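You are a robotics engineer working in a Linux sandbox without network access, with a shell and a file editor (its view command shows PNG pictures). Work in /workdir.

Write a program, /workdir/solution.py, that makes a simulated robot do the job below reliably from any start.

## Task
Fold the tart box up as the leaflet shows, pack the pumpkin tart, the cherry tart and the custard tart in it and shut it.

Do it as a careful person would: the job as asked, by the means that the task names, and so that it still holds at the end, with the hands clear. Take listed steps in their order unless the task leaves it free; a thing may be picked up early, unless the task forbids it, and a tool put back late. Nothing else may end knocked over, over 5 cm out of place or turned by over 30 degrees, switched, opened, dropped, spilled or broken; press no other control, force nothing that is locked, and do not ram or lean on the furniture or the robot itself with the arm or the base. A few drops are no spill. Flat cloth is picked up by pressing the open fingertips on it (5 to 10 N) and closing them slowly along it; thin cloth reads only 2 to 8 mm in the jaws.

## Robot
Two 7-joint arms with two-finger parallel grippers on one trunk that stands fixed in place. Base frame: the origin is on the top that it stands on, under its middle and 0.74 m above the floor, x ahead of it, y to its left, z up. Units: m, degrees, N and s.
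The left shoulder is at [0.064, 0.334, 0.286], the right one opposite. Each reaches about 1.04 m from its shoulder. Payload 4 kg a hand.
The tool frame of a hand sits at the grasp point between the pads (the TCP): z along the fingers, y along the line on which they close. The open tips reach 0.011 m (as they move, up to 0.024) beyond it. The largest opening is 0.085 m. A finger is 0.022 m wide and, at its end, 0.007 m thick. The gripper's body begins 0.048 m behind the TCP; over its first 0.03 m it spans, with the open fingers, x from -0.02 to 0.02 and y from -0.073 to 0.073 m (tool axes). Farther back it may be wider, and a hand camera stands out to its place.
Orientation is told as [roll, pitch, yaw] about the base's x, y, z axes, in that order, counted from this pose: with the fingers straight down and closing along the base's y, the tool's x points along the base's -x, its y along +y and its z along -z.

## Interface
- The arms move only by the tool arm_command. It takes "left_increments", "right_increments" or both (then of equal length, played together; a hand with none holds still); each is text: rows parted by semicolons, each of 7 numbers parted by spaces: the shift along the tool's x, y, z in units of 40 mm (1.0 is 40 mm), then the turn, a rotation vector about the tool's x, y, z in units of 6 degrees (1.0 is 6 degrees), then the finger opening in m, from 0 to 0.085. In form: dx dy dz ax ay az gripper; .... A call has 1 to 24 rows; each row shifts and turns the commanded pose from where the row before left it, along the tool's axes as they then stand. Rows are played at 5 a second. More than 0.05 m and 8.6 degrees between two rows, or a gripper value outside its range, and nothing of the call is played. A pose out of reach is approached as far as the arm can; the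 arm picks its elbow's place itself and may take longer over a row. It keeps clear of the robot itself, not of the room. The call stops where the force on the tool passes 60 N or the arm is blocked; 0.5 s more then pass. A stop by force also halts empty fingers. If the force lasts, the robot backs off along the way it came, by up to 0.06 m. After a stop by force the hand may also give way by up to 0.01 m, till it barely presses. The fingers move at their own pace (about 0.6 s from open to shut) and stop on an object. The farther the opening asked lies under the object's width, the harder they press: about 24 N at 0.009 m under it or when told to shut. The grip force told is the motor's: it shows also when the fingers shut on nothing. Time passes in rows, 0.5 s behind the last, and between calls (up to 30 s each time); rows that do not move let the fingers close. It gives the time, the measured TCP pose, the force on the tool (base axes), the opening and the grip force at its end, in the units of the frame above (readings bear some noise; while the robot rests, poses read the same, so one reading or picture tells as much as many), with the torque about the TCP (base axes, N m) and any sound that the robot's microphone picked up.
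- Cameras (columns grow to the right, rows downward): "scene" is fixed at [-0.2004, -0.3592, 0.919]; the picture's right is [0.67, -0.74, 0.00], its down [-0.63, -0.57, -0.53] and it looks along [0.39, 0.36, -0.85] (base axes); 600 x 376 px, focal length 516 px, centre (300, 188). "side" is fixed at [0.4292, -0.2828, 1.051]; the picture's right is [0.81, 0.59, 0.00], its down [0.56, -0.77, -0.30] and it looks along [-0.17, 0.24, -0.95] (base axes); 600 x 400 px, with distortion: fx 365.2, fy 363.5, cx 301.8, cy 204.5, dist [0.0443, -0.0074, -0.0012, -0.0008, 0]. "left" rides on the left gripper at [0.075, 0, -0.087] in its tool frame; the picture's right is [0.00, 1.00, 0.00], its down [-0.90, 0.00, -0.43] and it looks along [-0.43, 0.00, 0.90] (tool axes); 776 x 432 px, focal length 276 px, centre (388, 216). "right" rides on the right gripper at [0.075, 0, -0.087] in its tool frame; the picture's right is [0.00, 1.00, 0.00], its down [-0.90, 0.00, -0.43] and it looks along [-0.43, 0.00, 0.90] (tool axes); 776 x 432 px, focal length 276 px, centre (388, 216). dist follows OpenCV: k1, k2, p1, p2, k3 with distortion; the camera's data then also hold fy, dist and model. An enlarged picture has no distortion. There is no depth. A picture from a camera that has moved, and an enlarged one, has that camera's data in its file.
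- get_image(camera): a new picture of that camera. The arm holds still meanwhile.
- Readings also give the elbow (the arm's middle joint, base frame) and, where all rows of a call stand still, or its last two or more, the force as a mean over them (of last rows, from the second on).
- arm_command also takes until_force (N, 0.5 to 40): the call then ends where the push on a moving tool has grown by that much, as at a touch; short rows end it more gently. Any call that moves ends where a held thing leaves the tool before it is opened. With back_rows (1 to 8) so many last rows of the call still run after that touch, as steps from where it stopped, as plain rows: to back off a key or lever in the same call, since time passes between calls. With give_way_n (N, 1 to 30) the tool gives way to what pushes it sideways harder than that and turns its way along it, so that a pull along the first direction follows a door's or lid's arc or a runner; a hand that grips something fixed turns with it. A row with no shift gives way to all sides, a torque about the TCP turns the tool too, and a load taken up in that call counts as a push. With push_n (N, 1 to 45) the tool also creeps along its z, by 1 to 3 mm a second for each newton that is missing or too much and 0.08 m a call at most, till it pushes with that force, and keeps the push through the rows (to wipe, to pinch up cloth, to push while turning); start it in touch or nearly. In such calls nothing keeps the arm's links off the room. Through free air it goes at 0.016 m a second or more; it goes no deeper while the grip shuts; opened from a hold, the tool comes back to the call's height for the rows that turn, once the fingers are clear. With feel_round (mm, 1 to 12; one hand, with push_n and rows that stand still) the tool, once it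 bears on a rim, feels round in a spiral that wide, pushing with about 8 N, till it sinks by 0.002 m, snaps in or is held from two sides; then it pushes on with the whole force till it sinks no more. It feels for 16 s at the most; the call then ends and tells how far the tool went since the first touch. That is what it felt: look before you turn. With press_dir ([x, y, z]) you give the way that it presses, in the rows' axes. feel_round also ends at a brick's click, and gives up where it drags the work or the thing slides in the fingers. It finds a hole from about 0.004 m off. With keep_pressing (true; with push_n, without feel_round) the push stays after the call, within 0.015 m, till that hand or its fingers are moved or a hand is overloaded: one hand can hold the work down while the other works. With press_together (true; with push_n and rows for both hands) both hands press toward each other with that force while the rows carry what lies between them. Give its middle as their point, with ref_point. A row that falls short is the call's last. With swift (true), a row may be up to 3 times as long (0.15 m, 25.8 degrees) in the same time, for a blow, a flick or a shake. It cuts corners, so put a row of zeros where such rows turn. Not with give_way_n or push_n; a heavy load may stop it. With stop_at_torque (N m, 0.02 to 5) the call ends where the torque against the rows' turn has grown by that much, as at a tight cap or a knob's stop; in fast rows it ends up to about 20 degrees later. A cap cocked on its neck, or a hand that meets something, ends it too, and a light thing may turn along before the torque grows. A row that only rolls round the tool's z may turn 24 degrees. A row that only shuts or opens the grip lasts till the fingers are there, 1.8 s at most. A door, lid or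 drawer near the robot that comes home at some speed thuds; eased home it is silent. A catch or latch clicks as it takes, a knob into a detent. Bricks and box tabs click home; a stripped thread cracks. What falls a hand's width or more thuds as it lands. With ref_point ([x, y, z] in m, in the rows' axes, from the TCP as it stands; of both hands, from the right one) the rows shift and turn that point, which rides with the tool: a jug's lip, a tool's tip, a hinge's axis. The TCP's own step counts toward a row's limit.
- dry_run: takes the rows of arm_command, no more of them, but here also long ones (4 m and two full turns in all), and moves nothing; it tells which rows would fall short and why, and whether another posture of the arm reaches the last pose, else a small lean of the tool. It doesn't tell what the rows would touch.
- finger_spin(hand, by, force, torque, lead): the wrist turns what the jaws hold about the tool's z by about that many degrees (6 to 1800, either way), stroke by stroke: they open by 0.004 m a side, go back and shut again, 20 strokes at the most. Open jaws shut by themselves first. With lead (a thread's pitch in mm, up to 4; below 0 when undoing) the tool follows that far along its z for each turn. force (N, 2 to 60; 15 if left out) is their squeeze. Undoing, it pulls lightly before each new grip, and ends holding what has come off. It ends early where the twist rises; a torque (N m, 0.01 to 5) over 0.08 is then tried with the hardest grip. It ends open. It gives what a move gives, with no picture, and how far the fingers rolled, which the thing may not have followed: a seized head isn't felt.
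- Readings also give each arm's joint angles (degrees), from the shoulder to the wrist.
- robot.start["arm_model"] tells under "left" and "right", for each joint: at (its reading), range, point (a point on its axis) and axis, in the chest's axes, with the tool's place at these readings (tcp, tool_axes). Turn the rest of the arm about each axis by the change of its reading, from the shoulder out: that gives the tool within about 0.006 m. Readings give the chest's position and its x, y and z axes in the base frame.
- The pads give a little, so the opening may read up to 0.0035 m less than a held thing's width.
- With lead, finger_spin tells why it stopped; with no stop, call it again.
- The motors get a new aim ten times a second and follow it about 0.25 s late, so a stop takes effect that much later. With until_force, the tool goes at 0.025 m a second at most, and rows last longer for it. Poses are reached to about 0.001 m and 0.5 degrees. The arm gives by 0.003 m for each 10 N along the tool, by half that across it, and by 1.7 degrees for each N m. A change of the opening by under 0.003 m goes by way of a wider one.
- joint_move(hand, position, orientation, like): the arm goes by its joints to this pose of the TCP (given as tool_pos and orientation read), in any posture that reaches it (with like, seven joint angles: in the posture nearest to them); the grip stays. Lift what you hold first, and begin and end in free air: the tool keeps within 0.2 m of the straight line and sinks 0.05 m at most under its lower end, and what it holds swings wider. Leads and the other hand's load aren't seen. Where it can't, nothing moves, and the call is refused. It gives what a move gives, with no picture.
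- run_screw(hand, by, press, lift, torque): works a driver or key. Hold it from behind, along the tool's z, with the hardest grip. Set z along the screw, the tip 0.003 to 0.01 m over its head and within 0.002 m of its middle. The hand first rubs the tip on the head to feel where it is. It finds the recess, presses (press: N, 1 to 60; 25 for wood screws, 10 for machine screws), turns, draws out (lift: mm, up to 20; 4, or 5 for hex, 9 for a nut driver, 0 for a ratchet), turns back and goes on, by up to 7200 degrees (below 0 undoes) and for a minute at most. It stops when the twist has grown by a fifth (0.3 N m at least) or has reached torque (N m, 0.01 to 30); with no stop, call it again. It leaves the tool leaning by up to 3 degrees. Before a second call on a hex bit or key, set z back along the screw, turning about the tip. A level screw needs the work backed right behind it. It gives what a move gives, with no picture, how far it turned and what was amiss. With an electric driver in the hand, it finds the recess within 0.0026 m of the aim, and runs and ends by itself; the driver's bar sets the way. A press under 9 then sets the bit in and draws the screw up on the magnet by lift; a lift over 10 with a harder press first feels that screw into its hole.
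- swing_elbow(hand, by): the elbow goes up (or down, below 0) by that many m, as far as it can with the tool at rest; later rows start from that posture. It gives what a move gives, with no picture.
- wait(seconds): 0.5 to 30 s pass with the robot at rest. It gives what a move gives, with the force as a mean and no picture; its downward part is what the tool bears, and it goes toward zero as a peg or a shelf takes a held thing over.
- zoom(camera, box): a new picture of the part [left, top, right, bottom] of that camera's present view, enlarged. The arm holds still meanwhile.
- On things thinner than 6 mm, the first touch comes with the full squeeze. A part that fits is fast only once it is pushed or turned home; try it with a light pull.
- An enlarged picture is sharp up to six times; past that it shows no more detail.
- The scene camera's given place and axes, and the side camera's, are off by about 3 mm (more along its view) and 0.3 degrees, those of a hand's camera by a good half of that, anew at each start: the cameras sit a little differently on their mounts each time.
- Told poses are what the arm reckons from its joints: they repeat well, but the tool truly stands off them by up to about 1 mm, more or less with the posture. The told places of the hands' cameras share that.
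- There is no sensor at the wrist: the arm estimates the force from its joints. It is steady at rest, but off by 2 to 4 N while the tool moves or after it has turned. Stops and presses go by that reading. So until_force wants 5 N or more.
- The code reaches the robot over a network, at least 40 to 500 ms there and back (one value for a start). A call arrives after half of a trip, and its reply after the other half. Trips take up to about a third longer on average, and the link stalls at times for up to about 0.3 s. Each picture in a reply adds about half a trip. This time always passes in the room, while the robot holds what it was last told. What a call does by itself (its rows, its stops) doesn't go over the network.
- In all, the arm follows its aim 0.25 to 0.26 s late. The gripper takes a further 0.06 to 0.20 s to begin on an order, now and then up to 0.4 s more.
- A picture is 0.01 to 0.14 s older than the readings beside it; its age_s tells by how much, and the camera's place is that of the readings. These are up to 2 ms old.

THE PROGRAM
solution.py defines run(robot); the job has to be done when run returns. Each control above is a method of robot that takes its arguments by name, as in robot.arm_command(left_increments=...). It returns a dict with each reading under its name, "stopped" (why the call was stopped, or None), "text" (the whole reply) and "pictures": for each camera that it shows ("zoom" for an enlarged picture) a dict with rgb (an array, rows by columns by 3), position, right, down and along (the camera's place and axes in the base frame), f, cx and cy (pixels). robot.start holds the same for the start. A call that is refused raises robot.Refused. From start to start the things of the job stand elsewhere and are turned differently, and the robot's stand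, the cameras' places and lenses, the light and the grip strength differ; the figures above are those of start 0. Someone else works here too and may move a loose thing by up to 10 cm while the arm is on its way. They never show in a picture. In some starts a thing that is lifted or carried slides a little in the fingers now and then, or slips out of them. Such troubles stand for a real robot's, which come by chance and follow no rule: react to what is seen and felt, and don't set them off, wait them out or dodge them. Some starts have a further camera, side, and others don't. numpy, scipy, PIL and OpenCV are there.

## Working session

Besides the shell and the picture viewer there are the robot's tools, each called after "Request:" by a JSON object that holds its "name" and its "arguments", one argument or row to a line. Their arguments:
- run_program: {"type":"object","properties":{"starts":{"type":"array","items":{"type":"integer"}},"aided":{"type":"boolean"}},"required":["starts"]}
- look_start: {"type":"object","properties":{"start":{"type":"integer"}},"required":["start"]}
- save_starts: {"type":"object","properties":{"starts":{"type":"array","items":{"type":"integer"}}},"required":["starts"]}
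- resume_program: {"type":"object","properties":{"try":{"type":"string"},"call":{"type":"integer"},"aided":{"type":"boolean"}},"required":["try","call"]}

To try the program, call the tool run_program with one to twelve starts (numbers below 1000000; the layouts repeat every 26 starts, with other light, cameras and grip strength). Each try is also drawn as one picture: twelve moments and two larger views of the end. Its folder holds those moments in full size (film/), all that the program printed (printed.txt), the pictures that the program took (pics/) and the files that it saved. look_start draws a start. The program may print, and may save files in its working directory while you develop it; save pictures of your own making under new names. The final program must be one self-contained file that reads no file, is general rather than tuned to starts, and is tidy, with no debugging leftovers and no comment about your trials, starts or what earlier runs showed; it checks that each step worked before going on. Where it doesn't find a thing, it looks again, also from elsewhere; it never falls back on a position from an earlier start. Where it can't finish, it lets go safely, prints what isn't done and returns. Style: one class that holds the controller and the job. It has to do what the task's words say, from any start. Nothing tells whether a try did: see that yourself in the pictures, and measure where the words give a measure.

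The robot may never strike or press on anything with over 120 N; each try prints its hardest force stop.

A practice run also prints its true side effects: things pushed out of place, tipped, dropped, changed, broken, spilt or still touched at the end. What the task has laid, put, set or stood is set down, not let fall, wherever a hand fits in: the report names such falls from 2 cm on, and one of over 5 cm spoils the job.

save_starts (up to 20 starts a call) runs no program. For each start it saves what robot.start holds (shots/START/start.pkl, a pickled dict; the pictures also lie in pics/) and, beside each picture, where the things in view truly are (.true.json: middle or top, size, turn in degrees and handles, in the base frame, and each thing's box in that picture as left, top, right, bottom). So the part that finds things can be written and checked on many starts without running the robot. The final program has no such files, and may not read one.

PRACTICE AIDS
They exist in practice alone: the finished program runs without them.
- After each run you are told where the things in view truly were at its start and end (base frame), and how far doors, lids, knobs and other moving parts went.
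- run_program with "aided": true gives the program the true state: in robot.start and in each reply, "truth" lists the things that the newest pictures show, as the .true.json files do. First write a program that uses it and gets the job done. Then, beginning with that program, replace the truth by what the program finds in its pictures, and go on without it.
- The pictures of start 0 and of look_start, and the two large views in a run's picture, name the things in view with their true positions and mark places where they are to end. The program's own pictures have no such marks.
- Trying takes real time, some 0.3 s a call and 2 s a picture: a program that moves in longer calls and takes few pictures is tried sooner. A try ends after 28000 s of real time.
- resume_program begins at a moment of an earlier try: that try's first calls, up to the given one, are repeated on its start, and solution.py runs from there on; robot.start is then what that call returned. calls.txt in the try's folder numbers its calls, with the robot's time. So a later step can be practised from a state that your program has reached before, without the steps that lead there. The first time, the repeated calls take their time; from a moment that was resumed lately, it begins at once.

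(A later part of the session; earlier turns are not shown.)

Request:
{"name": "run_program", "arguments": {
  "starts": [210,211,213,214,217,218,220,221,222,224,226,228]
}}

```text
start 210: the program ran to its end; ended at 792 s after 414 calls; force stops 0; side effects: none; picture: runs/101_start210/film.png
truly, at the start (base frame, m): tart box middle [0.243, 0.115, 0.002], turned 48.0 degrees; pumpkin tart middle [0.316, -0.194, 0.019], turned 80.0 degrees; tart box inside top [0.242, 0.116, 0.003], turned 48.0 degrees; cherry tart middle [0.231, -0.179, 0.019], turned 80.0 degrees; custard tart middle [0.147, -0.165, 0.019], turned 80.0 degrees; tart box right front ear middle [0.386, 0.127, 0.002], turned to -0.0 degrees (shut 90.0, open 0.0); tart box inner wall middle [0.351, 0.018, 0.002], turned to 0.0 degrees (shut 90.0, open 0.0); tart box wall top middle [0.333, 0.034, 0.002], turned to -0.0 degrees (shut 90.0, open 0.0); tart box front wall middle [0.315, 0.05, 0.002], turned to -0.0 degrees (shut 90.0, open 0.0); tart box right side middle [0.313, 0.193, 0.002], turned to 0.0 degrees (shut 90.0, open 0.0); tart box left front ear middle [0.247, -0.029, 0.002], turned to -0.0 degrees (shut 90.0, open 0.0); tart board middle [0.231, -0.179, 0.005], turned 80.0 degrees; tart box right back ear middle [0.24, 0.257, 0.002], turned to 0.0 degrees (shut 90.0, open 0.0)
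truly, at the end (base frame, m): tart box middle [0.315, 0.008, 0.002], turned -101.0 degrees; pumpkin tart middle [0.292, -0.176, 0.019], turned 81.0 degrees; tart box inside top [0.316, 0.008, 0.003], turned -101.0 degrees; cherry tart middle [0.23, -0.181, 0.019], turned 81.0 degrees; custard tart middle [0.146, -0.165, 0.019], turned 80.0 degrees; tart board middle [0.231, -0.179, 0.005], turned 80.0 degrees; tart box right side middle [0.298, -0.075, 0.022], turned to 88.5 degrees (shut 90.0, open 0.0); tart box right lid wing middle [0.409, -0.102, 0.107], turned to 49.3 degrees (shut 90.0, open 0.0); tart box right back ear middle [0.374, -0.066, 0.022], turned to 91.7 degrees (shut 90.0, open 0.0); tart box right front ear middle [0.231, -0.036, 0.023], turned to 89.5 degrees (shut 90.0, open 0.0); tart box wall top middle [0.242, 0.022, 0.043], turned to 81.6 degrees (shut 90.0, open 0.0); tart box lid middle [0.436, -0.016, 0.101], turned to 25.5 degrees (shut 90.0, open 0.0); tart box back wall middle [0.403, -0.009, 0.017], turned to 48.2 degrees (shut 90.0, open 0.0); tart box inner wall middle [0.246, 0.021, 0.023], turned to 97.3 degrees (shut 90.0, open 0.0); tart box front wall middle [0.239, 0.023, 0.022], turned to 89.3 degrees (shut 90.0, open 0.0); tart box lid flap middle [0.44, -0.017, 0.171], turned to 100.1 degrees (shut 90.0, open 0.0)
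truly, parts that move: tart box right front ear turns from 90 (shut) to 0 (open) degrees: -0 at the start, -8.3 to 154.2 on the way, 89.5 at the end; tart box inner wall turns from 90 (shut) to 0 (open) degrees: 0 at the start, 0 to 108.8 on the way, 97.3 at the end; tart box wall top turns from 90 (shut) to 0 (open) degrees: -0 at the start, -0 to 98 on the way, 81.6 at the end; tart box front wall turns from 90 (shut) to 0 (open) degrees: -0 at the start, -0.1 to 90.7 on the way, 89.3 at the end; tart box right side turns from 90 (shut) to 0 (open) degrees: 0 at the start, 0 to 138.3 on the way, 88.5 at the end; tart box left front ear turns from 90 (shut) to 0 (open) degrees: -0 at the start, -4 to 151.7 on the way, 89.5 at the end; tart box right back ear turns from 90 (shut) to 0 (open) degrees: 0 at the start, -8.2 to 161.5 on the way, 91.7 at the end; tart box back wall turns from 90 (shut) to 0 (open) degrees: -0 at the start, -0.3 to 73.6 on the way, 48.2 at the end
the pumpkin tart: the fingers did not come down beside the tart
the pumpkin tart: the fingers did not come down beside the tart
the pumpkin tart: the fingers did not come down beside the tart
the pumpkin tart: the fingers did not come down beside the tart
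the pumpkin tart: the fingers did not come down beside the tart
the pumpkin tart: the fingers did not come down beside the tart
the pumpkin tart: the fingers did not come down beside the tart
the pumpkin tart: the fingers did not come down beside the tart
Not done: the pumpkin tart, the cherry tart, the custard tart, the wings, the lid shut

start 211: the program ran to its end; ended at 790 s after 438 calls; force stops 0; side effects: none; picture: runs/101_start211/film.png
truly, at the start (base frame, m): tart box middle [0.151, 0.157, 0.002], turned 126.0 degrees; pumpkin tart middle [0.247, -0.151, 0.019], turned -180.0 degrees; tart box inside top [0.15, 0.156, 0.003], turned 126.0 degrees; cherry tart middle [0.247, -0.237, 0.019], turned -180.0 degrees; custard tart middle [0.248, -0.323, 0.019], turned -180.0 degrees; tart box left front ear middle [0.293, 0.131, 0.002], turned to -0.0 degrees (shut 90.0, open 0.0); tart board middle [0.247, -0.237, 0.005], turned -180.0 degrees
truly, at the end (base frame, m): tart box middle [0.266, 0.056, 0.002], turned -154.0 degrees; pumpkin tart middle [0.236, 0.019, 0.012], turned 126.0 degrees; tart box inside top [0.266, 0.054, 0.003], turned -154.0 degrees; cherry tart middle [0.31, 0.059, 0.012], turned 127.0 degrees; custard tart middle [0.254, 0.078, 0.012], turned 57.0 degrees; tart box wall top middle [0.233, 0.122, 0.043], turned to 83.0 degrees (shut 90.0, open 0.0); tart box lid middle [0.268, 0.052, 0.04], turned to 91.2 degrees (shut 90.0, open 0.0); tart box lid flap middle [0.238, 0.113, 0.022], turned to 100.8 degrees (shut 90.0, open 0.0); tart box inner wall middle [0.235, 0.119, 0.023], turned to 95.9 degrees (shut 90.0, open 0.0); tart box front wall middle [0.232, 0.125, 0.022], turned to 89.3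 degrees (shut 90.0, open 0.0); tart box left front ear middle [0.286, 0.148, 0.022], turned to 89.5 degrees (shut 90.0, open 0.0); tart box right front ear middle [0.181, 0.096, 0.022], turned to 89.5 degrees (shut 90.0, open 0.0); tart box left lid wing middle [0.339, 0.089, 0.025], turned to 87.2 degrees (shut 90.0, open 0.0); tart box right lid wing middle [0.195, 0.019, 0.025], turned to 87.3 degrees (shut 90.0, open 0.0); tart box left side middle [0.341, 0.093, 0.022], turned to 89.2 degrees (shut 90.0, open 0.0); tart box right side middle [0.19, 0.019, 0.022], turned to 89.6 degrees (shut 90.0, open 0.0)
truly, parts that move: tart box left front ear turns from 90 (shut) to 0 (open) degrees: -0 at the start, -1.9 to 154.1 on the way, 89.5 at the end; tart box inner wall turns from 90 (shut) to 0 (open) degrees: 0 at the start, 0 to 108.9 on the way, 95.9 at the end; tart box wall top turns from 90 (shut) to 0 (open) degrees: 0 at the start, 0 to 97.6 on the way, 83 at the end; tart box front wall turns from 90 (shut) to 0 (open) degrees: -0 at the start, -0.1 to 90 on the way, 89.3 at the end; tart box left side turns from 90 (shut) to 0 (open) degrees: 0 at the start, 0 to 135.3 on the way, 89.2 at the end; tart box right front ear turns from 90 (shut) to 0 (open) degrees: -0 at the start, -7.1 to 154.9 on the way, 89.5 at the end; tart box left back ear turns from 90 (shut) to 0 (open) degrees: 0 at the start, -1.9 to 159.1 on the way, 90.4 at the end; tart box right side turns from 90 (shut) to 0 (open) degrees: 0 at the start, 0 to 137.7 on the way, 89.6 at the end

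start 213: the program ran to its end; ended at 776 s after 419 calls; force stops 0; side effects: none; picture: runs/101_start213/film.png
truly, at the start (base frame, m): tart box middle [0.319, 0.124, 0.002], turned 72.0 degrees; pumpkin tart middle [0.381, -0.138, 0.019], turned 75.0 degrees; tart box inside top [0.317, 0.125, 0.003], turned 72.0 degrees; cherry tart middle [0.298, -0.116, 0.019], turned 75.0 degrees; custard tart middle [0.215, -0.093, 0.019], turned 75.0 degrees; tart box right front ear middle [0.446, 0.192, 0.002], turned to -0.0 degrees (shut 90.0, open 0.0); tart box right side middle [0.352, 0.224, 0.002], turned to 0.0 degrees (shut 90.0, open 0.0); tart box front wall middle [0.411, 0.094, 0.002], turned to -0.0 degrees (shut 90.0, open 0.0); tart box wall top middle [0.434, 0.086, 0.002], turned to -0.0 degrees (shut 90.0, open 0.0); tart box inner wall middle [0.456, 0.079, 0.002], turned to -0.0 degrees (shut 90.0, open 0.0); tart box right back ear middle [0.26, 0.254, 0.002], turned to 0.0 degrees (shut 90.0, open 0.0); tart box back wall middle [0.227, 0.155, 0.002], turned to -0.0 degrees (shut 90.0, open 0.0); tart board middle [0.298, -0.116, 0.005], turned 75.0 degrees; tart box left front ear middle [0.38, -0.006, 0.002], turned to -0.0 degrees (shut 90.0, open 0.0); tart box left side middle [0.286, 0.025, 0.002], turned to 0.0 degrees (shut 90.0, open 0.0); tart box left back ear middle [0.194, 0.056, 0.002], turned to 0.0 degrees (shut 90.0, open 0.0)
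truly, at the end (base frame, m): tart box middle [0.381, 0.086, 0.002], turned 68.0 degrees; pumpkin tart middle [0.376, 0.133, 0.012], turned 60.0 degrees; tart box inside top [0.379, 0.086, 0.003], turned 68.0 degrees; cherry tart middle [0.346, 0.053, 0.012], turned 63.0 degrees; custard tart middle [0.405, 0.077, 0.012], turned 75.0 degrees; tart box wall top middle [0.449, 0.059, 0.043], turned to 81.9 degrees (shut 90.0, open 0.0); tart box lid middle [0.376, 0.088, 0.04], turned to 91.4 degrees (shut 90.0, open 0.0); tart box inner wall middle [0.445, 0.06, 0.023], turned to 97.0 degrees (shut 90.0, open 0.0); tart box lid flap middle [0.44, 0.063, 0.022], turned to 99.6 degrees (shut 90.0, open 0.0); tart box front wall middle [0.452, 0.058, 0.022], turned to 89.3 degrees (shut 90.0, open 0.0); tart box right front ear middle [0.47, 0.113, 0.022], turned to 89.5 degrees (shut 90.0, open 0.0); tart box left front ear middle [0.427, 0.004, 0.022], turned to 89.5 degrees (shut 90.0, open 0.0); tart box right lid wing middle [0.408, 0.161, 0.024], turned to 87.2 degrees (shut 90.0, open 0.0); tart box left lid wing middle [0.349, 0.012, 0.024], turned to 87.2 degrees (shut 90.0, open 0.0); tart box right side middle [0.412, 0.164, 0.022], turned to 89.3 degrees (shut 90.0, open 0.0); tart box left side middle [0.35, 0.008, 0.022], turned to 89.4 degrees (shut 90.0, open 0.0)
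truly, parts that move: tart box right front ear turns from 90 (shut) to 0 (open) degrees: -0 at the start, -8.9 to 154.3 on the way, 89.5 at the end; tart box right side turns from 90 (shut) to 0 (open) degrees: 0 at the start, 0 to 138.6 on the way, 89.3 at the end; tart box front wall turns from 90 (shut) to 0 (open) degrees: -0 at the start, -0.1 to 90 on the way, 89.3 at the end; tart box wall top turns from 90 (shut) to 0 (open) degrees: -0 at the start, -0 to 97.7 on the way, 81.9 at the end; tart box inner wall turns from 90 (shut) to 0 (open) degrees: -0 at the start, -0 to 109.2 on the way, 97 at the end; tart box right back ear turns from 90 (shut) to 0 (open) degrees: 0 at the start, -8.9 to 163.6 on the way, 92.8 at the end; tart box back wall turns from 90 (shut) to 0 (open) degrees: -0 at the start, -0.4 to 80 on the way, 44.8 at the end; tart box left front ear turns from 90 (shut) to 0 (open) degrees: -0 at the start, -3.4 to 151.1 on the way, 89.5 at the end

start 214: the program ran to its end; ended at 861 s after 426 calls; force stops 0; side effects: none; picture: runs/101_start214/film.png
truly, at the start (base frame, m): tart box middle [0.185, 0.147, 0.002], turned 48.0 degrees; pumpkin tart middle [0.232, -0.176, 0.019], turned 76.0 degrees; tart box inside top [0.184, 0.148, 0.003], turned 48.0 degrees; cherry tart middle [0.148, -0.155, 0.019], turned 76.0 degrees; custard tart middle [0.065, -0.134, 0.019], turned 76.0 degrees; tart box right front ear middle [0.328, 0.157, 0.002], turned to -0.0 degrees (shut 90.0, open 0.0); tart box inner wall middle [0.292, 0.049, 0.002], turned to 0.0 degrees (shut 90.0, open 0.0); tart box right side middle [0.255, 0.224, 0.002], turned to 0.0 degrees (shut 90.0, open 0.0); tart box wall top middle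 [0.274, 0.065, 0.002], turned to -0.0 degrees (shut 90.0, open 0.0); tart box front wall middle [0.257, 0.081, 0.002], turned to -0.0 degrees (shut 90.0, open 0.0); tart box right back ear middle [0.184, 0.289, 0.002], turned to 0.0 degrees (shut 90.0, open 0.0); tart box left front ear middle [0.188, 0.003, 0.002], turned to -0.0 degrees (shut 90.0, open 0.0); tart box back wall middle [0.113, 0.212, 0.002], turned to -0.0 degrees (shut 90.0, open 0.0); tart board middle [0.148, -0.155, 0.005], turned 76.0 degrees; tart box left side middle [0.114, 0.069, 0.002], turned to 0.0 degrees (shut 90.0, open 0.0)
truly, at the end (base frame, m): tart box middle [0.326, 0.028, 0.002], turned -72.0 degrees; pumpkin tart middle [0.359, -0.007, 0.012], turned 84.0 degrees; tart box inside top [0.328, 0.029, 0.003], turned -72.0 degrees; cherry tart middle [0.333, 0.073, 0.012], turned 84.0 degrees; custard tart middle [0.3, 0.019, 0.012], turned 74.0 degrees; tart box right side middle [0.352, -0.052, 0.022], turned to 89.2 degrees (shut 90.0, open 0.0); tart box right lid wing middle [0.353, -0.047, 0.025], turned to 87.2 degrees (shut 90.0, open 0.0); tart box lid middle [0.33, 0.03, 0.041], turned to 90.9 degrees (shut 90.0, open 0.0); tart box right front ear middle [0.274, -0.05, 0.022], turned to 89.5 degrees (shut 90.0, open 0.0); tart box wall top middle [0.256, 0.006, 0.043], turned to 81.5 degrees (shut 90.0, open 0.0); tart box back wall middle [0.398, 0.052, 0.022], turned to 90.7 degrees (shut 90.0, open 0.0); tart board middle [0.148, -0.155, 0.005], turned 76.0 degrees; tart box right back ear middle [0.414, -0.007, 0.022], turned to 92.0 degrees (shut 90.0, open 0.0); tart box left lid wing middle [0.303, 0.105, 0.025], turned to 87.2 degrees (shut 90.0, open 0.0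); tart box lid flap middle [0.266, 0.009, 0.023], turned to 101.3 degrees (shut 90.0, open 0.0); tart box inner wall middle [0.26, 0.007, 0.023], turned to 97.4 degrees (shut 90.0, open 0.0)
truly, parts that move: tart box right front ear turns from 90 (shut) to 0 (open) degrees: -0 at the start, -7.8 to 154.6 on the way, 89.5 at the end; tart box inner wall turns from 90 (shut) to 0 (open) degrees: 0 at the start, 0 to 107.1 on the way, 97.4 at the end; tart box right side turns from 90 (shut) to 0 (open) degrees: 0 at the start, 0 to 138 on the way, 89.2 at the end; tart box wall top turns from 90 (shut) to 0 (open) degrees: -0 at the start, -0 to 97.7 on the way, 81.5 at the end; tart box front wall turns from 90 (shut) to 0 (open) degrees: -0 at the start, -0.1 to 90.5 on the way, 89.3 at the end; tart box right back ear turns from 90 (shut) to 0 (open) degrees: 0 at the start, -7.7 to 161.7 on the way, 92 at the end; tart box left front ear turns from 90 (shut) to 0 (open) degrees: -0 at the start, -3.3 to 152.8 on the way, 89.5 at the end; tart box back wall turns from 90 (shut) to 0 (open) degrees: -0 at the start, -0.3 to 90.7 on the way, 90.7 at the end
the lid: a place was out of reach
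the lid: a place was out of reach

start 217: the program ran to its end; ended at 818 s after 431 calls; force stops 0; side effects: none; picture: runs/101_start217/film.png
truly, at the start (base frame, m): tart box middle [0.201, 0.089, 0.002], turned 67.0 degrees; pumpkin tart middle [0.236, -0.339, 0.019], turned 6.0 degrees; tart box inside top [0.2, 0.089, 0.003], turned 67.0 degrees; cherry tart middle [0.227, -0.254, 0.019], turned 6.0 degrees; custard tart middle [0.218, -0.168, 0.019], turned 6.0 degrees; tart board middle [0.227, -0.254, 0.005], turned 6.0 degrees; tart box inner wall middle [0.334, 0.031, 0.002], turned to 0.0 degrees (shut 90.0, open 0.0); tart box wall top middle [0.313, 0.041, 0.002], turned to 0.0 degrees (shut 90.0, open 0.0); tart box left front ear middle [0.251, -0.046, 0.002], turned to -0.0 degrees (shut 90.0, open 0.0); tart box front wall middle [0.291, 0.05, 0.002], turned to -0.0 degrees (shut 90.0, open 0.0); tart box right front ear middle [0.334, 0.145, 0.002], turned to -0.0 degrees (shut 90.0, open 0.0)
truly, at the end (base frame, m): tart box middle [0.321, -0.009, 0.002], turned -101.0 degrees; pumpkin tart middle [0.331, -0.053, 0.012], turned -34.0 degrees; tart box inside top [0.322, -0.009, 0.003], turned -101.0 degrees; cherry tart middle [0.349, 0.03, 0.012], turned -35.0 degrees; custard tart middle [0.293, -0.003, 0.012], turned 114.0 degrees; tart box right lid wing middle [0.307, -0.088, 0.025], turned to 87.2 degrees (shut 90.0, open 0.0); tart board middle [0.227, -0.254, 0.005], turned 6.0 degrees; tart box right side middle [0.304, -0.091, 0.022], turned to 89.1 degrees (shut 90.0, open 0.0); tart box right back ear middle [0.38, -0.082, 0.022], turned to 91.5 degrees (shut 90.0, open 0.0); tart box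 lid middle [0.325, -0.009, 0.041], turned to 90.7 degrees (shut 90.0, open 0.0); tart box right front ear middle [0.237, -0.052, 0.022], turned to 89.5 degrees (shut 90.0, open 0.0); tart box wall top middle [0.248, 0.005, 0.043], turned to 83.2 degrees (shut 90.0, open 0.0); tart box back wall middle [0.395, -0.023, 0.022], turned to 90.7 degrees (shut 90.0, open 0.0); tart box left back ear middle [0.403, 0.038, 0.022], turned to 93.3 degrees (shut 90.0, open 0.0); tart box left lid wing middle [0.338, 0.07, 0.025], turned to 87.2 degrees (shut 90.0, open 0.0); tart box left side middle [0.337, 0.074, 0.022], turned to 89.2 degrees (shut 90.0, open 0.0)
truly, parts that move: tart box inner wall turns from 90 (shut) to 0 (open) degrees: 0 at the start, 0 to 109.3 on the way, 95.7 at the end; tart box wall top turns from 90 (shut) to 0 (open) degrees: 0 at the start, 0 to 97.8 on the way, 83.2 at the end; tart box left front ear turns from 90 (shut) to 0 (open) degrees: -0 at the start, -6.5 to 152.7 on the way, 89.5 at the end; tart box front wall turns from 90 (shut) to 0 (open) degrees: -0 at the start, -0.1 to 90.5 on the way, 89.3 at the end; tart box right front ear turns from 90 (shut) to 0 (open) degrees: -0 at the start, -6.3 to 154 on the way, 89.5 at the end; tart box right side turns from 90 (shut) to 0 (open) degrees: 0 at the start, 0 to 137.4 on the way, 89.1 at the end; tart box right back ear turns from 90 (shut) to 0 (open) degrees: 0 at the start, -6.3 to 161.8 on the way, 91.5 at the end; tart box back wall turns from 90 (shut) to 0 (open) degrees: -0 at the start, -0.3 to 90.7 on the way, 90.7 at the end
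the pumpkin tart: a place was out of reach

start 218: the program ran to its end; ended at 907 s after 514 calls; force stops 0; side effects: none; picture: runs/101_start218/film.png
truly, at the start (base frame, m): tart box middle [0.189, 0.095, 0.002], turned 94.0 degrees; pumpkin tart middle [0.211, -0.292, 0.019], turned -8.0 degrees; tart box inside top [0.188, 0.095, 0.003], turned 94.0 degrees; cherry tart middle [0.222, -0.207, 0.019], turned -8.0 degrees; custard tart middle [0.234, -0.121, 0.019], turned -8.0 degrees; tart box inner wall middle [0.334, 0.106, 0.002], turned to 0.0 degrees (shut 90.0, open 0.0); tart box wall top middle [0.31, 0.104, 0.002], turned to 0.0 degrees (shut 90.0, open 0.0); tart box left front ear middle [0.296, -0.002, 0.002], turned to -0.0 degrees (shut 90.0, open 0.0); tart board middle [0.222, -0.207, 0.005], turned -8.0 degrees; tart box front wall middle [0.286, 0.102, 0.002], turned to -0.0 degrees (shut 90.0, open 0.0); tart box right front ear middle [0.28, 0.206, 0.002], turned to -0.0 degrees (shut 90.0, open 0.0); tart box left side middle [0.197, -0.01, 0.002], turned to 0.0 degrees (shut 90.0, open 0.0); tart box right side middle [0.181, 0.199, 0.002], turned to 0.0 degrees (shut 90.0, open 0.0); tart box left back ear middle [0.101, -0.017, 0.002], turned to 0.0 degrees (shut 90.0, open 0.0); tart box back wall middle [0.092, 0.087, 0.002], turned to -0.0 degrees (shut 90.0, open 0.0)
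truly, at the end (base frame, m): tart box middle [0.291, 0.064, 0.002], turned -146.0 degrees; pumpkin tart middle [0.268, 0.022, 0.012], turned -54.0 degrees; tart box inside top [0.292, 0.063, 0.003], turned -146.0 degrees; cherry tart middle [0.337, 0.069, 0.012], turned -54.0 degrees; custard tart middle [0.275, 0.086, 0.012], turned -44.0 degrees; tart box wall top middle [0.249, 0.125, 0.043], turned to 84.5 degrees (shut 90.0, open 0.0); tart box lid middle [0.293, 0.06, 0.041], turned to 90.8 degrees (shut 90.0, open 0.0); tart box lid flap middle [0.255, 0.116, 0.023], turned to 100.9 degrees (shut 90.0, open 0.0); tart box inner wall middle [0.252, 0.122, 0.023], turned to 94.5 degrees (shut 90.0, open 0.0); tart box front wall middle [0.248, 0.128, 0.022], turned to 89.3 degrees (shut 90.0, open 0.0); tart box right front ear middle [0.201, 0.092, 0.022], turned to 89.5 degrees (shut 90.0, open 0.0); tart box left front ear middle [0.298, 0.158, 0.022], turned to 89.5 degrees (shut 90.0, open 0.0); tart box right lid wing middle [0.225, 0.017, 0.025], turned to 87.2 degrees (shut 90.0, open 0.0); tart box left lid wing middle [0.358, 0.107, 0.025], turned to 87.2 degrees (shut 90.0, open 0.0); tart box right side middle [0.221, 0.017, 0.022], turned to 89.1 degrees (shut 90.0, open 0.0); tart box left side middle [0.36, 0.111, 0.022], turned to 89.1 degrees (shut 90.0, open 0.0)
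truly, parts that move: tart box inner wall turns from 90 (shut) to 0 (open) degrees: 0 at the start, 0 to 109.4 on the way, 94.5 at the end; tart box wall top turns from 90 (shut) to 0 (open) degrees: 0 at the start, -0.1 to 98 on the way, 84.5 at the end; tart box left front ear turns from 90 (shut) to 0 (open) degrees: -0 at the start, -4.1 to 153.3 on the way, 89.5 at the end; tart box front wall turns from 90 (shut) to 0 (open) degrees: -0 at the start, -0.1 to 90.6 on the way, 89.3 at the end; tart box right front ear turns from 90 (shut) to 0 (open) degrees: -0 at the start, -8.1 to 154.1 on the way, 89.5 at the end; tart box left side turns from 90 (shut) to 0 (open) degrees: 0 at the start, 0 to 136.3 on the way, 89.1 at the end; tart box right side turns from 90 (shut) to 0 (open) degrees: 0 at the start, 0 to 138.2 on the way, 89.1 at the end; tart box left back ear turns from 90 (shut) to 0 (open) degrees: 0 at the start, -4.1 to 160.3 on the way, 90.1 at the end

start 220: the program ran to its end; ended at 632 s after 373 calls; force stops 0; side effects: none; picture: runs/101_start220/film.png
truly, at the start (base frame, m): tart box middle [0.31, 0.092, 0.002], turned 112.0 degrees; pumpkin tart middle [0.293, -0.184, 0.019], turned 94.0 degrees; tart box inside top [0.308, 0.092, 0.003], turned 112.0 degrees; cherry tart middle [0.208, -0.19, 0.019], turned 94.0 degrees; custard tart middle [0.122, -0.195, 0.019], turned 94.0 degrees; tart box inner wall middle [0.443, 0.147, 0.002], turned to -0.0 degrees (shut 90.0, open 0.0); tart box wall top middle [0.422, 0.138, 0.002], turned to -0.0 degrees (shut 90.0, open 0.0); tart box front wall middle [0.4, 0.129, 0.002], turned to -0.0 degrees (shut 90.0, open 0.0); tart box left front ear middle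 [0.441, 0.033, 0.002], turned to -0.0 degrees (shut 90.0, open 0.0); tart box right front ear middle [0.362, 0.226, 0.002], turned to -0.0 degrees (shut 90.0, open 0.0); tart box left side middle [0.349, -0.005, 0.002], turned to 0.0 degrees (shut 90.0, open 0.0); tart box right side middle [0.27, 0.189, 0.002], turned to 0.0 degrees (shut 90.0, open 0.0); tart box back wall middle [0.22, 0.056, 0.002], turned to -0.0 degrees (shut 90.0, open 0.0); tart box left back ear middle [0.26, -0.041, 0.002], turned to 0.0 degrees (shut 90.0, open 0.0); tart box right back ear middle [0.181, 0.152, 0.002], turned to 0.0 degrees (shut 90.0, open 0.0); tart board middle [0.208, -0.19, 0.005], turned 94.0 degrees
truly, at the end (base frame, m): tart box middle [0.35, 0.033, 0.002], turned 72.0 degrees; pumpkin tart middle [0.341, 0.078, 0.012], turned 85.0 degrees; tart box inside top [0.348, 0.034, 0.003], turned 72.0 degrees; cherry tart middle [0.317, 0.0, 0.012], turned 85.0 degrees; custard tart middle [0.375, 0.025, 0.012], turned 76.0 degrees; tart box wall top middle [0.42, 0.011, 0.043], turned to 81.9 degrees (shut 90.0, open 0.0); tart box lid middle [0.345, 0.035, 0.041], turned to 90.6 degrees (shut 90.0, open 0.0); tart box lid flap middle [0.41, 0.014, 0.023], turned to 100.4 degrees (shut 90.0, open 0.0); tart box inner wall middle [0.416, 0.012, 0.023], turned to 97.0 degrees (shut 90.0, open 0.0); tart box front wall middle [0.423, 0.01, 0.022], turned to 89.3 degrees (shut 90.0, open 0.0); tart box left front ear middle [0.401, -0.045, 0.022], turned to 89.5 degrees (shut 90.0, open 0.0); tart box right front ear middle [0.438, 0.067, 0.022], turned to 89.5 degrees (shut 90.0, open 0.0); tart box left lid wing middle [0.323, -0.042, 0.025], turned to 87.2 degrees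 (shut 90.0, open 0.0); tart box right lid wing middle [0.373, 0.11, 0.025], turned to 87.1 degrees (shut 90.0, open 0.0); tart box left side middle [0.324, -0.047, 0.022], turned to 89.2 degrees (shut 90.0, open 0.0); tart box right side middle [0.376, 0.114, 0.022], turned to 89.1 degrees (shut 90.0, open 0.0)
truly, parts that move: tart box inner wall turns from 90 (shut) to 0 (open) degrees: -0 at the start, -0 to 109 on the way, 97 at the end; tart box wall top turns from 90 (shut) to 0 (open) degrees: -0 at the start, -0 to 97.6 on the way, 81.9 at the end; tart box front wall turns from 90 (shut) to 0 (open) degrees: -0 at the start, -0.1 to 89.9 on the way, 89.3 at the end; tart box left front ear turns from 90 (shut) to 0 (open) degrees: -0 at the start, -4.4 to 151.5 on the way, 89.5 at the end; tart box right front ear turns from 90 (shut) to 0 (open) degrees: -0 at the start, -7.4 to 152.2 on the way, 89.5 at the end; tart box left side turns from 90 (shut) to 0 (open) degrees: 0 at the start, -0.1 to 136.5 on the way, 89.2 at the end; tart box right side turns from 90 (shut) to 0 (open) degrees: 0 at the start, -0.1 to 137.9 on the way, 89.1 at the end; tart box back wall turns from 90 (shut) to 0 (open) degrees: -0 at the start, -0.6 to 82 on the way, 46 at the end

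start 221: the program ran to its end; ended at 713 s after 432 calls; force stops 0; side effects: none; picture: runs/101_start221/film.png
truly, at the start (base frame, m): tart box middle [0.158, 0.158, 0.002], turned 125.0 degrees; pumpkin tart middle [0.315, -0.247, 0.019], turned 6.0 degrees; tart box inside top [0.157, 0.157, 0.003], turned 125.0 degrees; cherry tart middle [0.306, -0.161, 0.019], turned 6.0 degrees; custard tart middle [0.297, -0.076, 0.019], turned 6.0 degrees; tart box left front ear middle [0.299, 0.128, 0.002], turned to -0.0 degrees (shut 90.0, open 0.0); tart box inner wall middle [0.277, 0.24, 0.002], turned to 0.0 degrees (shut 90.0, open 0.0); tart box wall top middle [0.258, 0.227, 0.002], turned to 0.0 degrees (shut 90.0, open 0.0); tart box front wall middle [0.238, 0.213, 0.002], turned to -0.0 degrees (shut 90.0, open 0.0); tart box left side middle [0.218, 0.072, 0.002], turned to 0.0 degrees (shut 90.0, open 0.0); tart board middle [0.306, -0.161, 0.005], turned 6.0 degrees; tart box right front ear middle [0.18, 0.3, 0.002], turned to -0.0 degrees (shut 90.0, open 0.0); tart box left back ear middle [0.138, 0.017, 0.002], turned to 0.0 degrees (shut 90.0, open 0.0)
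truly, at the end (base frame, m): tart box middle [0.31, 0.131, 0.002], turned -146.0 degrees; pumpkin tart middle [0.286, 0.091, 0.012], turned -60.0 degrees; tart box inside top [0.311, 0.13, 0.003], turned -146.0 degrees; cherry tart middle [0.353, 0.136, 0.012], turned -60.0 degrees; custard tart middle [0.296, 0.151, 0.012], turned -46.0 degrees; tart box wall top middle [0.268, 0.192, 0.043], turned to 81.7 degrees (shut 90.0, open 0.0); tart box lid middle [0.312, 0.127, 0.041], turned to 90.8 degrees (shut 90.0, open 0.0); tart box lid flap middle [0.274, 0.184, 0.023], turned to 99.8 degrees (shut 90.0, open 0.0); tart box inner wall middle [0.27, 0.189, 0.023], turned to 97.2 degrees (shut 90.0, open 0.0); tart box front wall middle [0.266, 0.194, 0.022], turned to 89.3 degrees (shut 90.0, open 0.0); tart box right front ear middle [0.22, 0.158, 0.022], turned to 89.5 degrees (shut 90.0, open 0.0); tart box left front ear middle [0.317, 0.225, 0.022], turned to 89.5 degrees (shut 90.0, open 0.0); tart box right lid wing middle [0.245, 0.084, 0.025], turned to 87.2 degrees (shut 90.0, open 0.0); tart box left lid wing middle [0.377, 0.175, 0.025], turned to 87.2 degrees (shut 90.0, open 0.0); tart box right side middle [0.24, 0.083, 0.022], turned to 89.1 degrees (shut 90.0, open 0.0); tart box left side middle [0.379, 0.179, 0.022], turned to 89.1 degrees (shut 90.0, open 0.0)
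truly, parts that move: tart box left front ear turns from 90 (shut) to 0 (open) degrees: -0 at the start, -3.2 to 151.6 on the way, 89.5 at the end; tart box inner wall turns from 90 (shut) to 0 (open) degrees: 0 at the start, 0 to 108.7 on the way, 97.2 at the end; tart box wall top turns from 90 (shut) to 0 (open) degrees: 0 at the start, 0 to 97.8 on the way, 81.7 at the end; tart box front wall turns from 90 (shut) to 0 (open) degrees: -0 at the start, -0.1 to 90 on the way, 89.3 at the end; tart box left side turns from 90 (shut) to 0 (open) degrees: 0 at the start, 0 to 135.9 on the way, 89.1 at the end; tart box right front ear turns from 90 (shut) to 0 (open) degrees: -0 at the start, -10.2 to 155.3 on the way, 89.5 at the end; tart box left back ear turns from 90 (shut) to 0 (open) degrees: 0 at the start, -3.2 to 162.7 on the way, 92.1 at the end; tart box right side turns from 90 (shut) to 0 (open) degrees: 0 at the start, -0.1 to 139.2 on the way, 89.1 at the end

start 222: the program ran to its end; ended at 1079 s after 602 calls; force stops 0; side effects: none; picture: runs/101_start222/film.png
truly, at the start (base frame, m): tart box middle [0.204, 0.159, 0.002], turned 35.0 degrees; pumpkin tart middle [0.225, -0.079, 0.019], turned -171.0 degrees; tart box inside top [0.203, 0.16, 0.003], turned 35.0 degrees; cherry tart middle [0.238, -0.164, 0.019], turned -171.0 degrees; custard tart middle [0.251, -0.249, 0.019], turned -171.0 degrees; tart box right front ear middle [0.346, 0.137, 0.002], turned to -0.0 degrees (shut 90.0, open 0.0); tart box right side middle [0.29, 0.218, 0.002], turned to 0.0 degrees (shut 90.0, open 0.0); tart box right back ear middle [0.235, 0.298, 0.002], turned to 0.0 degrees (shut 90.0, open 0.0); tart box front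 wall middle [0.259, 0.079, 0.002], turned to -0.0 degrees (shut 90.0, open 0.0); tart box wall top middle [0.273, 0.059, 0.002], turned to -0.0 degrees (shut 90.0, open 0.0); tart box inner wall middle [0.286, 0.04, 0.002], turned to 0.0 degrees (shut 90.0, open 0.0); tart board middle [0.238, -0.164, 0.005], turned -171.0 degrees; tart box back wall middle [0.149, 0.239, 0.002], turned to -0.0 degrees (shut 90.0, open 0.0); tart box right lid wing middle [0.173, 0.371, 0.002], turned to 0.0 degrees (shut 90.0, open 0.0)
truly, at the end (base frame, m): tart box middle [0.306, 0.109, 0.002], turned -140.0 degrees; pumpkin tart middle [0.287, 0.066, 0.012], turned 147.0 degrees; tart box inside top [0.307, 0.108, 0.003], turned -140.0 degrees; cherry tart middle [0.351, 0.123, 0.012], turned 148.0 degrees; custard tart middle [0.288, 0.132, 0.012], turned -61.0 degrees; tart box wall top middle [0.259, 0.166, 0.043], turned to 78.0 degrees (shut 90.0, open 0.0); tart box lid middle [0.309, 0.106, 0.041], turned to 90.9 degrees (shut 90.0, open 0.0); tart box lid flap middle [0.266, 0.158, 0.023], turned to 101.8 degrees (shut 90.0, open 0.0); tart box inner wall middle [0.262, 0.163, 0.024], turned to 100.8 degrees (shut 90.0, open 0.0); tart box front wall middle [0.257, 0.168, 0.022], turned to 89.4 degrees (shut 90.0, open 0.0); tart box right front ear middle [0.214, 0.128, 0.022], turned to 89.5 degrees (shut 90.0, open 0.0); tart box left front ear middle [0.305, 0.203, 0.022], turned to 89.5 degrees (shut 90.0, open 0.0); tart box right lid wing middle [0.246, 0.056, 0.025], turned to 87.2 degrees (shut 90.0, open 0.0); tart box left lid wing middle [0.37, 0.159, 0.025], turned to 87.2 degrees (shut 90.0, open 0.0); tart box right side middle [0.241, 0.056, 0.022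], turned to 89.1 degrees (shut 90.0, open 0.0); tart box left side middle [0.371, 0.163, 0.022], turned to 89.1 degrees (shut 90.0, open 0.0)
truly, parts that move: tart box right front ear turns from 90 (shut) to 0 (open) degrees: -0 at the start, -1.8 to 152.3 on the way, 89.5 at the end; tart box right side turns from 90 (shut) to 0 (open) degrees: 0 at the start, 0 to 135.2 on the way, 89.1 at the end; tart box right back ear turns from 90 (shut) to 0 (open) degrees: 0 at the start, -1.7 to 160 on the way, 90.1 at the end; tart box front wall turns from 90 (shut) to 0 (open) degrees: -0 at the start, -0.1 to 90.7 on the way, 89.4 at the end; tart box wall top turns from 90 (shut) to 0 (open) degrees: -0 at the start, -0 to 83.6 on the way, 78 at the end; tart box inner wall turns from 90 (shut) to 0 (open) degrees: 0 at the start, 0 to 120.3 on the way, 100.8 at the end; tart box back wall turns from 90 (shut) to 0 (open) degrees: -0 at the start, -1.1 to 81.5 on the way, 44.4 at the end; tart box right lid wing turns from 90 (shut) to 0 (open) degrees: 0 at the start, 0 to 99.7 on the way, 87.2 at the end
the front wall: the front wall sprang open
the pumpkin tart: the fingers did not come down beside the tart

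start 224: the program ran to its end; ended at 703 s after 403 calls; force stops 0; side effects: none; picture: runs/101_start224/film.png
truly, at the start (base frame, m): tart box middle [0.255, 0.086, 0.002], turned 95.0 degrees; pumpkin tart middle [0.197, -0.267, 0.019], turned -48.0 degrees; tart box inside top [0.253, 0.086, 0.003], turned 95.0 degrees; cherry tart middle [0.261, -0.209, 0.019], turned -48.0 degrees; custard tart middle [0.325, -0.152, 0.019], turned -48.0 degrees; tart box inner wall middle [0.399, 0.097, 0.002], turned to 0.0 degrees (shut 90.0, open 0.0); tart box wall top middle [0.375, 0.095, 0.002], turned to 0.0 degrees (shut 90.0, open 0.0); tart box front wall middle [0.352, 0.094, 0.002], turned to -0.0 degrees (shut 90.0, open 0.0); tart box left front ear middle [0.361, -0.01, 0.002], turned to -0.0 degrees (shut 90.0, open 0.0); tart box right front ear middle [0.345, 0.198, 0.002], turned to -0.0 degrees (shut 90.0, open 0.0); tart board middle [0.261, -0.209, 0.005], turned -48.0 degrees; tart box left side middle [0.263, -0.019, 0.002], turned to 0.0 degrees (shut 90.0, open 0.0); tart box right side middle [0.246, 0.19, 0.002], turned to 0.0 degrees (shut 90.0, open 0.0)
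truly, at the end (base frame, m): tart box middle [0.319, 0.061, 0.002], turned 114.0 degrees; pumpkin tart middle [0.284, 0.091, 0.012], turned -54.0 degrees; tart box inside top [0.317, 0.06, 0.003], turned 114.0 degrees; cherry tart middle [0.317, 0.016, 0.012], turned -53.0 degrees; custard tart middle [0.343, 0.072, 0.012], turned -24.0 degrees; tart box left back ear middle [0.278, -0.025, 0.022], turned to 91.9 degrees (shut 90.0, open 0.0); tart box left lid wing middle [0.35, -0.013, 0.025], turned to 87.2 degrees (shut 90.0, open 0.0); tart box left side middle [0.354, -0.016, 0.022], turned to 89.1 degrees (shut 90.0, open 0.0); tart box lid middle [0.315, 0.059, 0.041], turned to 90.8 degrees (shut 90.0, open 0.0); tart box back wall middle [0.249, 0.029, 0.022], turned to 90.6 degrees (shut 90.0, open 0.0); tart board middle [0.261, -0.209, 0.005], turned -48.0 degrees; tart box wall top middle [0.386, 0.091, 0.043], turned to 82.2 degrees (shut 90.0, open 0.0); tart box left front ear middle [0.41, 0.037, 0.022], turned to 89.5 degrees (shut 90.0, open 0.0); tart box right back ear middle [0.227, 0.086, 0.022], turned to 90.0 degrees (shut 90.0, open 0.0); tart box lid flap middle [0.377, 0.087, 0.023], turned to 99.2 degrees (shut 90.0, open 0.0); tart box inner wall middle [0.382, 0.089, 0.023], turned to 96.7 degrees (shut 90.0, open 0.0)
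truly, parts that move: tart box inner wall turns from 90 (shut) to 0 (open) degrees: 0 at the start, 0 to 108.4 on the way, 96.7 at the end; tart box wall top turns from 90 (shut) to 0 (open) degrees: 0 at the start, 0 to 97.9 on the way, 82.2 at the end; tart box front wall turns from 90 (shut) to 0 (open) degrees: -0 at the start, -0.2 to 90 on the way, 89.3 at the end; tart box left front ear turns from 90 (shut) to 0 (open) degrees: -0 at the start, -5.2 to 153 on the way, 89.5 at the end; tart box right front ear turns from 90 (shut) to 0 (open) degrees: -0 at the start, -8.6 to 153.7 on the way, 89.5 at the end; tart box left side turns from 90 (shut) to 0 (open) degrees: 0 at the start, -0.1 to 136.8 on the way, 89.1 at the end; tart box right side turns from 90 (shut) to 0 (open) degrees: 0 at the start, -0.1 to 138.4 on the way, 89.1 at the end; tart box right back ear turns from 90 (shut) to 0 (open) degrees: 0 at the start, -8.6 to 158.9 on the way, 90 at the end

start 226: the program ran to its end; ended at 846 s after 451 calls; force stops 0; side effects: none; picture: runs/101_start226/film.png
truly, at the start (base frame, m): tart box middle [0.235, 0.137, 0.002], turned 65.0 degrees; pumpkin tart middle [0.304, -0.104, 0.019], turned 147.0 degrees; tart box inside top [0.233, 0.137, 0.003], turned 65.0 degrees; cherry tart middle [0.257, -0.176, 0.019], turned 147.0 degrees; custard tart middle [0.21, -0.248, 0.019], turned 147.0 degrees; tart board middle [0.257, -0.176, 0.005], turned 147.0 degrees; tart box right front ear middle [0.369, 0.189, 0.002], turned to -0.0 degrees (shut 90.0, open 0.0); tart box inner wall middle [0.366, 0.075, 0.002], turned to 0.0 degrees (shut 90.0, open 0.0); tart box wall top middle [0.345, 0.085, 0.002], turned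 to -0.0 degrees (shut 90.0, open 0.0); tart box front wall middle [0.323, 0.095, 0.002], turned to -0.0 degrees (shut 90.0, open 0.0); tart box right side middle [0.279, 0.231, 0.002], turned to 0.0 degrees (shut 90.0, open 0.0); tart box left front ear middle [0.28, 0.0, 0.002], turned to -0.0 degrees (shut 90.0, open 0.0); tart box left side middle [0.191, 0.042, 0.002], turned to 0.0 degrees (shut 90.0, open 0.0); tart box right back ear middle [0.192, 0.272, 0.002], turned to 0.0 degrees (shut 90.0, open 0.0); tart box back wall middle [0.147, 0.178, 0.002], turned to -0.0 degrees (shut 90.0, open 0.0)
truly, at the end (base frame, m): tart box middle [0.315, 0.127, 0.002], turned -144.0 degrees; pumpkin tart middle [0.293, 0.085, 0.012], turned 103.0 degrees; tart box inside top [0.316, 0.125, 0.003], turned -144.0 degrees; cherry tart middle [0.359, 0.135, 0.012], turned 143.0 degrees; custard tart middle [0.299, 0.148, 0.012], turned 154.0 degrees; tart box wall top middle [0.271, 0.186, 0.043], turned to 81.4 degrees (shut 90.0, open 0.0); tart box lid middle [0.317, 0.123, 0.04], turned to 91.2 degrees (shut 90.0, open 0.0); tart box inner wall middle [0.274, 0.183, 0.023], turned to 97.4 degrees (shut 90.0, open 0.0); tart box lid flap middle [0.277, 0.178, 0.022], turned to 101.0 degrees (shut 90.0, open 0.0); tart box front wall middle [0.269, 0.189, 0.022], turned to 89.3 degrees (shut 90.0, open 0.0); tart box left front ear middle [0.319, 0.22, 0.022], turned to 89.5 degrees (shut 90.0, open 0.0); tart box right front ear middle [0.224, 0.152, 0.022], turned to 89.5 degrees (shut 90.0, open 0.0); tart box left lid wing middle [0.381, 0.172, 0.025], turned to 87.2 degrees (shut 90.0, open 0.0); tart box right lid wing middle [0.251, 0.078, 0.025], turned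 to 87.2 degrees (shut 90.0, open 0.0); tart box left side middle [0.383, 0.176, 0.022], turned to 89.2 degrees (shut 90.0, open 0.0); tart box right side middle [0.246, 0.077, 0.022], turned to 89.2 degrees (shut 90.0, open 0.0)
truly, parts that move: tart box right front ear turns from 90 (shut) to 0 (open) degrees: -0 at the start, -7.4 to 154.4 on the way, 89.5 at the end; tart box inner wall turns from 90 (shut) to 0 (open) degrees: 0 at the start, 0 to 108.4 on the way, 97.4 at the end; tart box wall top turns from 90 (shut) to 0 (open) degrees: -0 at the start, -0 to 97.8 on the way, 81.4 at the end; tart box front wall turns from 90 (shut) to 0 (open) degrees: -0 at the start, -0.1 to 90 on the way, 89.3 at the end; tart box right side turns from 90 (shut) to 0 (open) degrees: 0 at the start, 0 to 137.9 on the way, 89.2 at the end; tart box left front ear turns from 90 (shut) to 0 (open) degrees: -0 at the start, -2.4 to 151.7 on the way, 89.5 at the end; tart box left side turns from 90 (shut) to 0 (open) degrees: 0 at the start, -0.1 to 135.5 on the way, 89.2 at the end; tart box right back ear turns from 90 (shut) to 0 (open) degrees: 0 at the start, -7.4 to 160.6 on the way, 91.6 at the end

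start 228: the program ran to its end; ended at 828 s after 469 calls; force stops 0; side effects: none; picture: runs/101_start228/film.png
truly, at the start (base frame, m): tart box middle [0.114, 0.134, 0.002], turned 149.0 degrees; pumpkin tart middle [0.402, 0.364, 0.019], turned 15.0 degrees; tart box inside top [0.113, 0.133, 0.003], turned 149.0 degrees; cherry tart middle [0.38, 0.448, 0.019], turned 15.0 degrees; custard tart middle [0.359, 0.531, 0.019], turned 15.0 degrees; tart box leaflet middle [0.438, -0.094, 0.133], turned -123.0 degrees; tart board middle [0.38, 0.448, 0.005], turned 15.0 degrees; tart box left front ear middle [0.254, 0.166, 0.002], turned to -0.0 degrees (shut 90.0, open 0.0); tart box left side middle [0.204, 0.081, 0.002], turned to 0.0 degrees (shut 90.0, open 0.0); tart box left back ear middle [0.154, -0.002, 0.002], turned to 0.0 degrees (shut 90.0, open 0.0); tart box front wall middle [0.163, 0.218, 0.002], turned to -0.0 degrees (shut 90.0, open 0.0); tart box wall top middle [0.175, 0.238, 0.002], turned to -0.0 degrees (shut 90.0, open 0.0); tart box inner wall middle [0.187, 0.258, 0.002], turned to 0.0 degrees (shut 90.0, open 0.0); tart box left lid wing middle [0.097, -0.08, 0.002], turned to 0.0 degrees (shut 90.0, open 0.0); tart box back wall middle [0.064, 0.05, 0.002], turned to -0.0 degrees (shut 90.0, open 0.0)
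truly, at the end (base frame, m): tart box middle [0.196, 0.076, 0.002], turned 20.0 degrees; pumpkin tart middle [0.23, 0.111, 0.012], turned 14.0 degrees; tart box inside top [0.196, 0.078, 0.003], turned 20.0 degrees; cherry tart middle [0.152, 0.08, 0.012], turned 14.0 degrees; tart box wall top middle [0.221, 0.007, 0.043], turned to 82.8 degrees (shut 90.0, open 0.0); tart box left front ear middle [0.166, -0.013, 0.022], turned to 89.5 degrees (shut 90.0, open 0.0); tart box leaflet middle [0.438, -0.094, 0.133], turned -123.0 degrees; tart box front wall middle [0.222, 0.004, 0.022], turned to 89.3 degrees (shut 90.0, open 0.0); tart box inner wall middle [0.22, 0.01, 0.023], turned to 96.1 degrees (shut 90.0, open 0.0); tart box lid middle [0.195, 0.08, 0.04], turned to 91.4 degrees (shut 90.0, open 0.0); tart box lid flap middle [0.218, 0.016, 0.022], turned to 99.3 degrees (shut 90.0, open 0.0); tart box right front ear middle [0.276, 0.027, 0.022], turned to 89.5 degrees (shut 90.0, open 0.0); tart box right lid wing middle [0.271, 0.105, 0.025], turned to 87.2 degrees (shut 90.0, open 0.0); tart box right side middle [0.276, 0.105, 0.022], turned to 89.2 degrees (shut 90.0, open 0.0); tart box right back ear middle [0.229, 0.165, 0.022], turned to 90.2 degrees (shut 90.0, open 0.0); tart box back wall middle [0.17, 0.148, 0.022], turned to 90.6 degrees (shut 90.0, open 0.0)
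truly, parts that move: tart box left front ear turns from 90 (shut) to 0 (open) degrees: -0 at the start, -2.6 to 151.1 on the way, 89.5 at the end; tart box left side turns from 90 (shut) to 0 (open) degrees: 0 at the start, 0 to 135.6 on the way, 89.2 at the end; tart box left back ear turns from 90 (shut) to 0 (open) degrees: 0 at the start, -2.6 to 159.8 on the way, 90.5 at the end; tart box front wall turns from 90 (shut) to 0 (open) degrees: -0 at the start, -0.2 to 90 on the way, 89.3 at the end; tart box wall top turns from 90 (shut) to 0 (open) degrees: -0 at the start, -0 to 97.5 on the way, 82.8 at the end; tart box inner wall turns from 90 (shut) to 0 (open) degrees: 0 at the start, 0 to 108.9 on the way, 96.1 at the end; tart box left lid wing turns from 90 (shut) to 0 (open) degrees: 0 at the start, 0 to 94.7 on the way, 87.2 at the end; tart box back wall turns from 90 (shut) to 0 (open) degrees: -0 at the start, -0.3 to 90.6 on the way, 90.6 at the end
```

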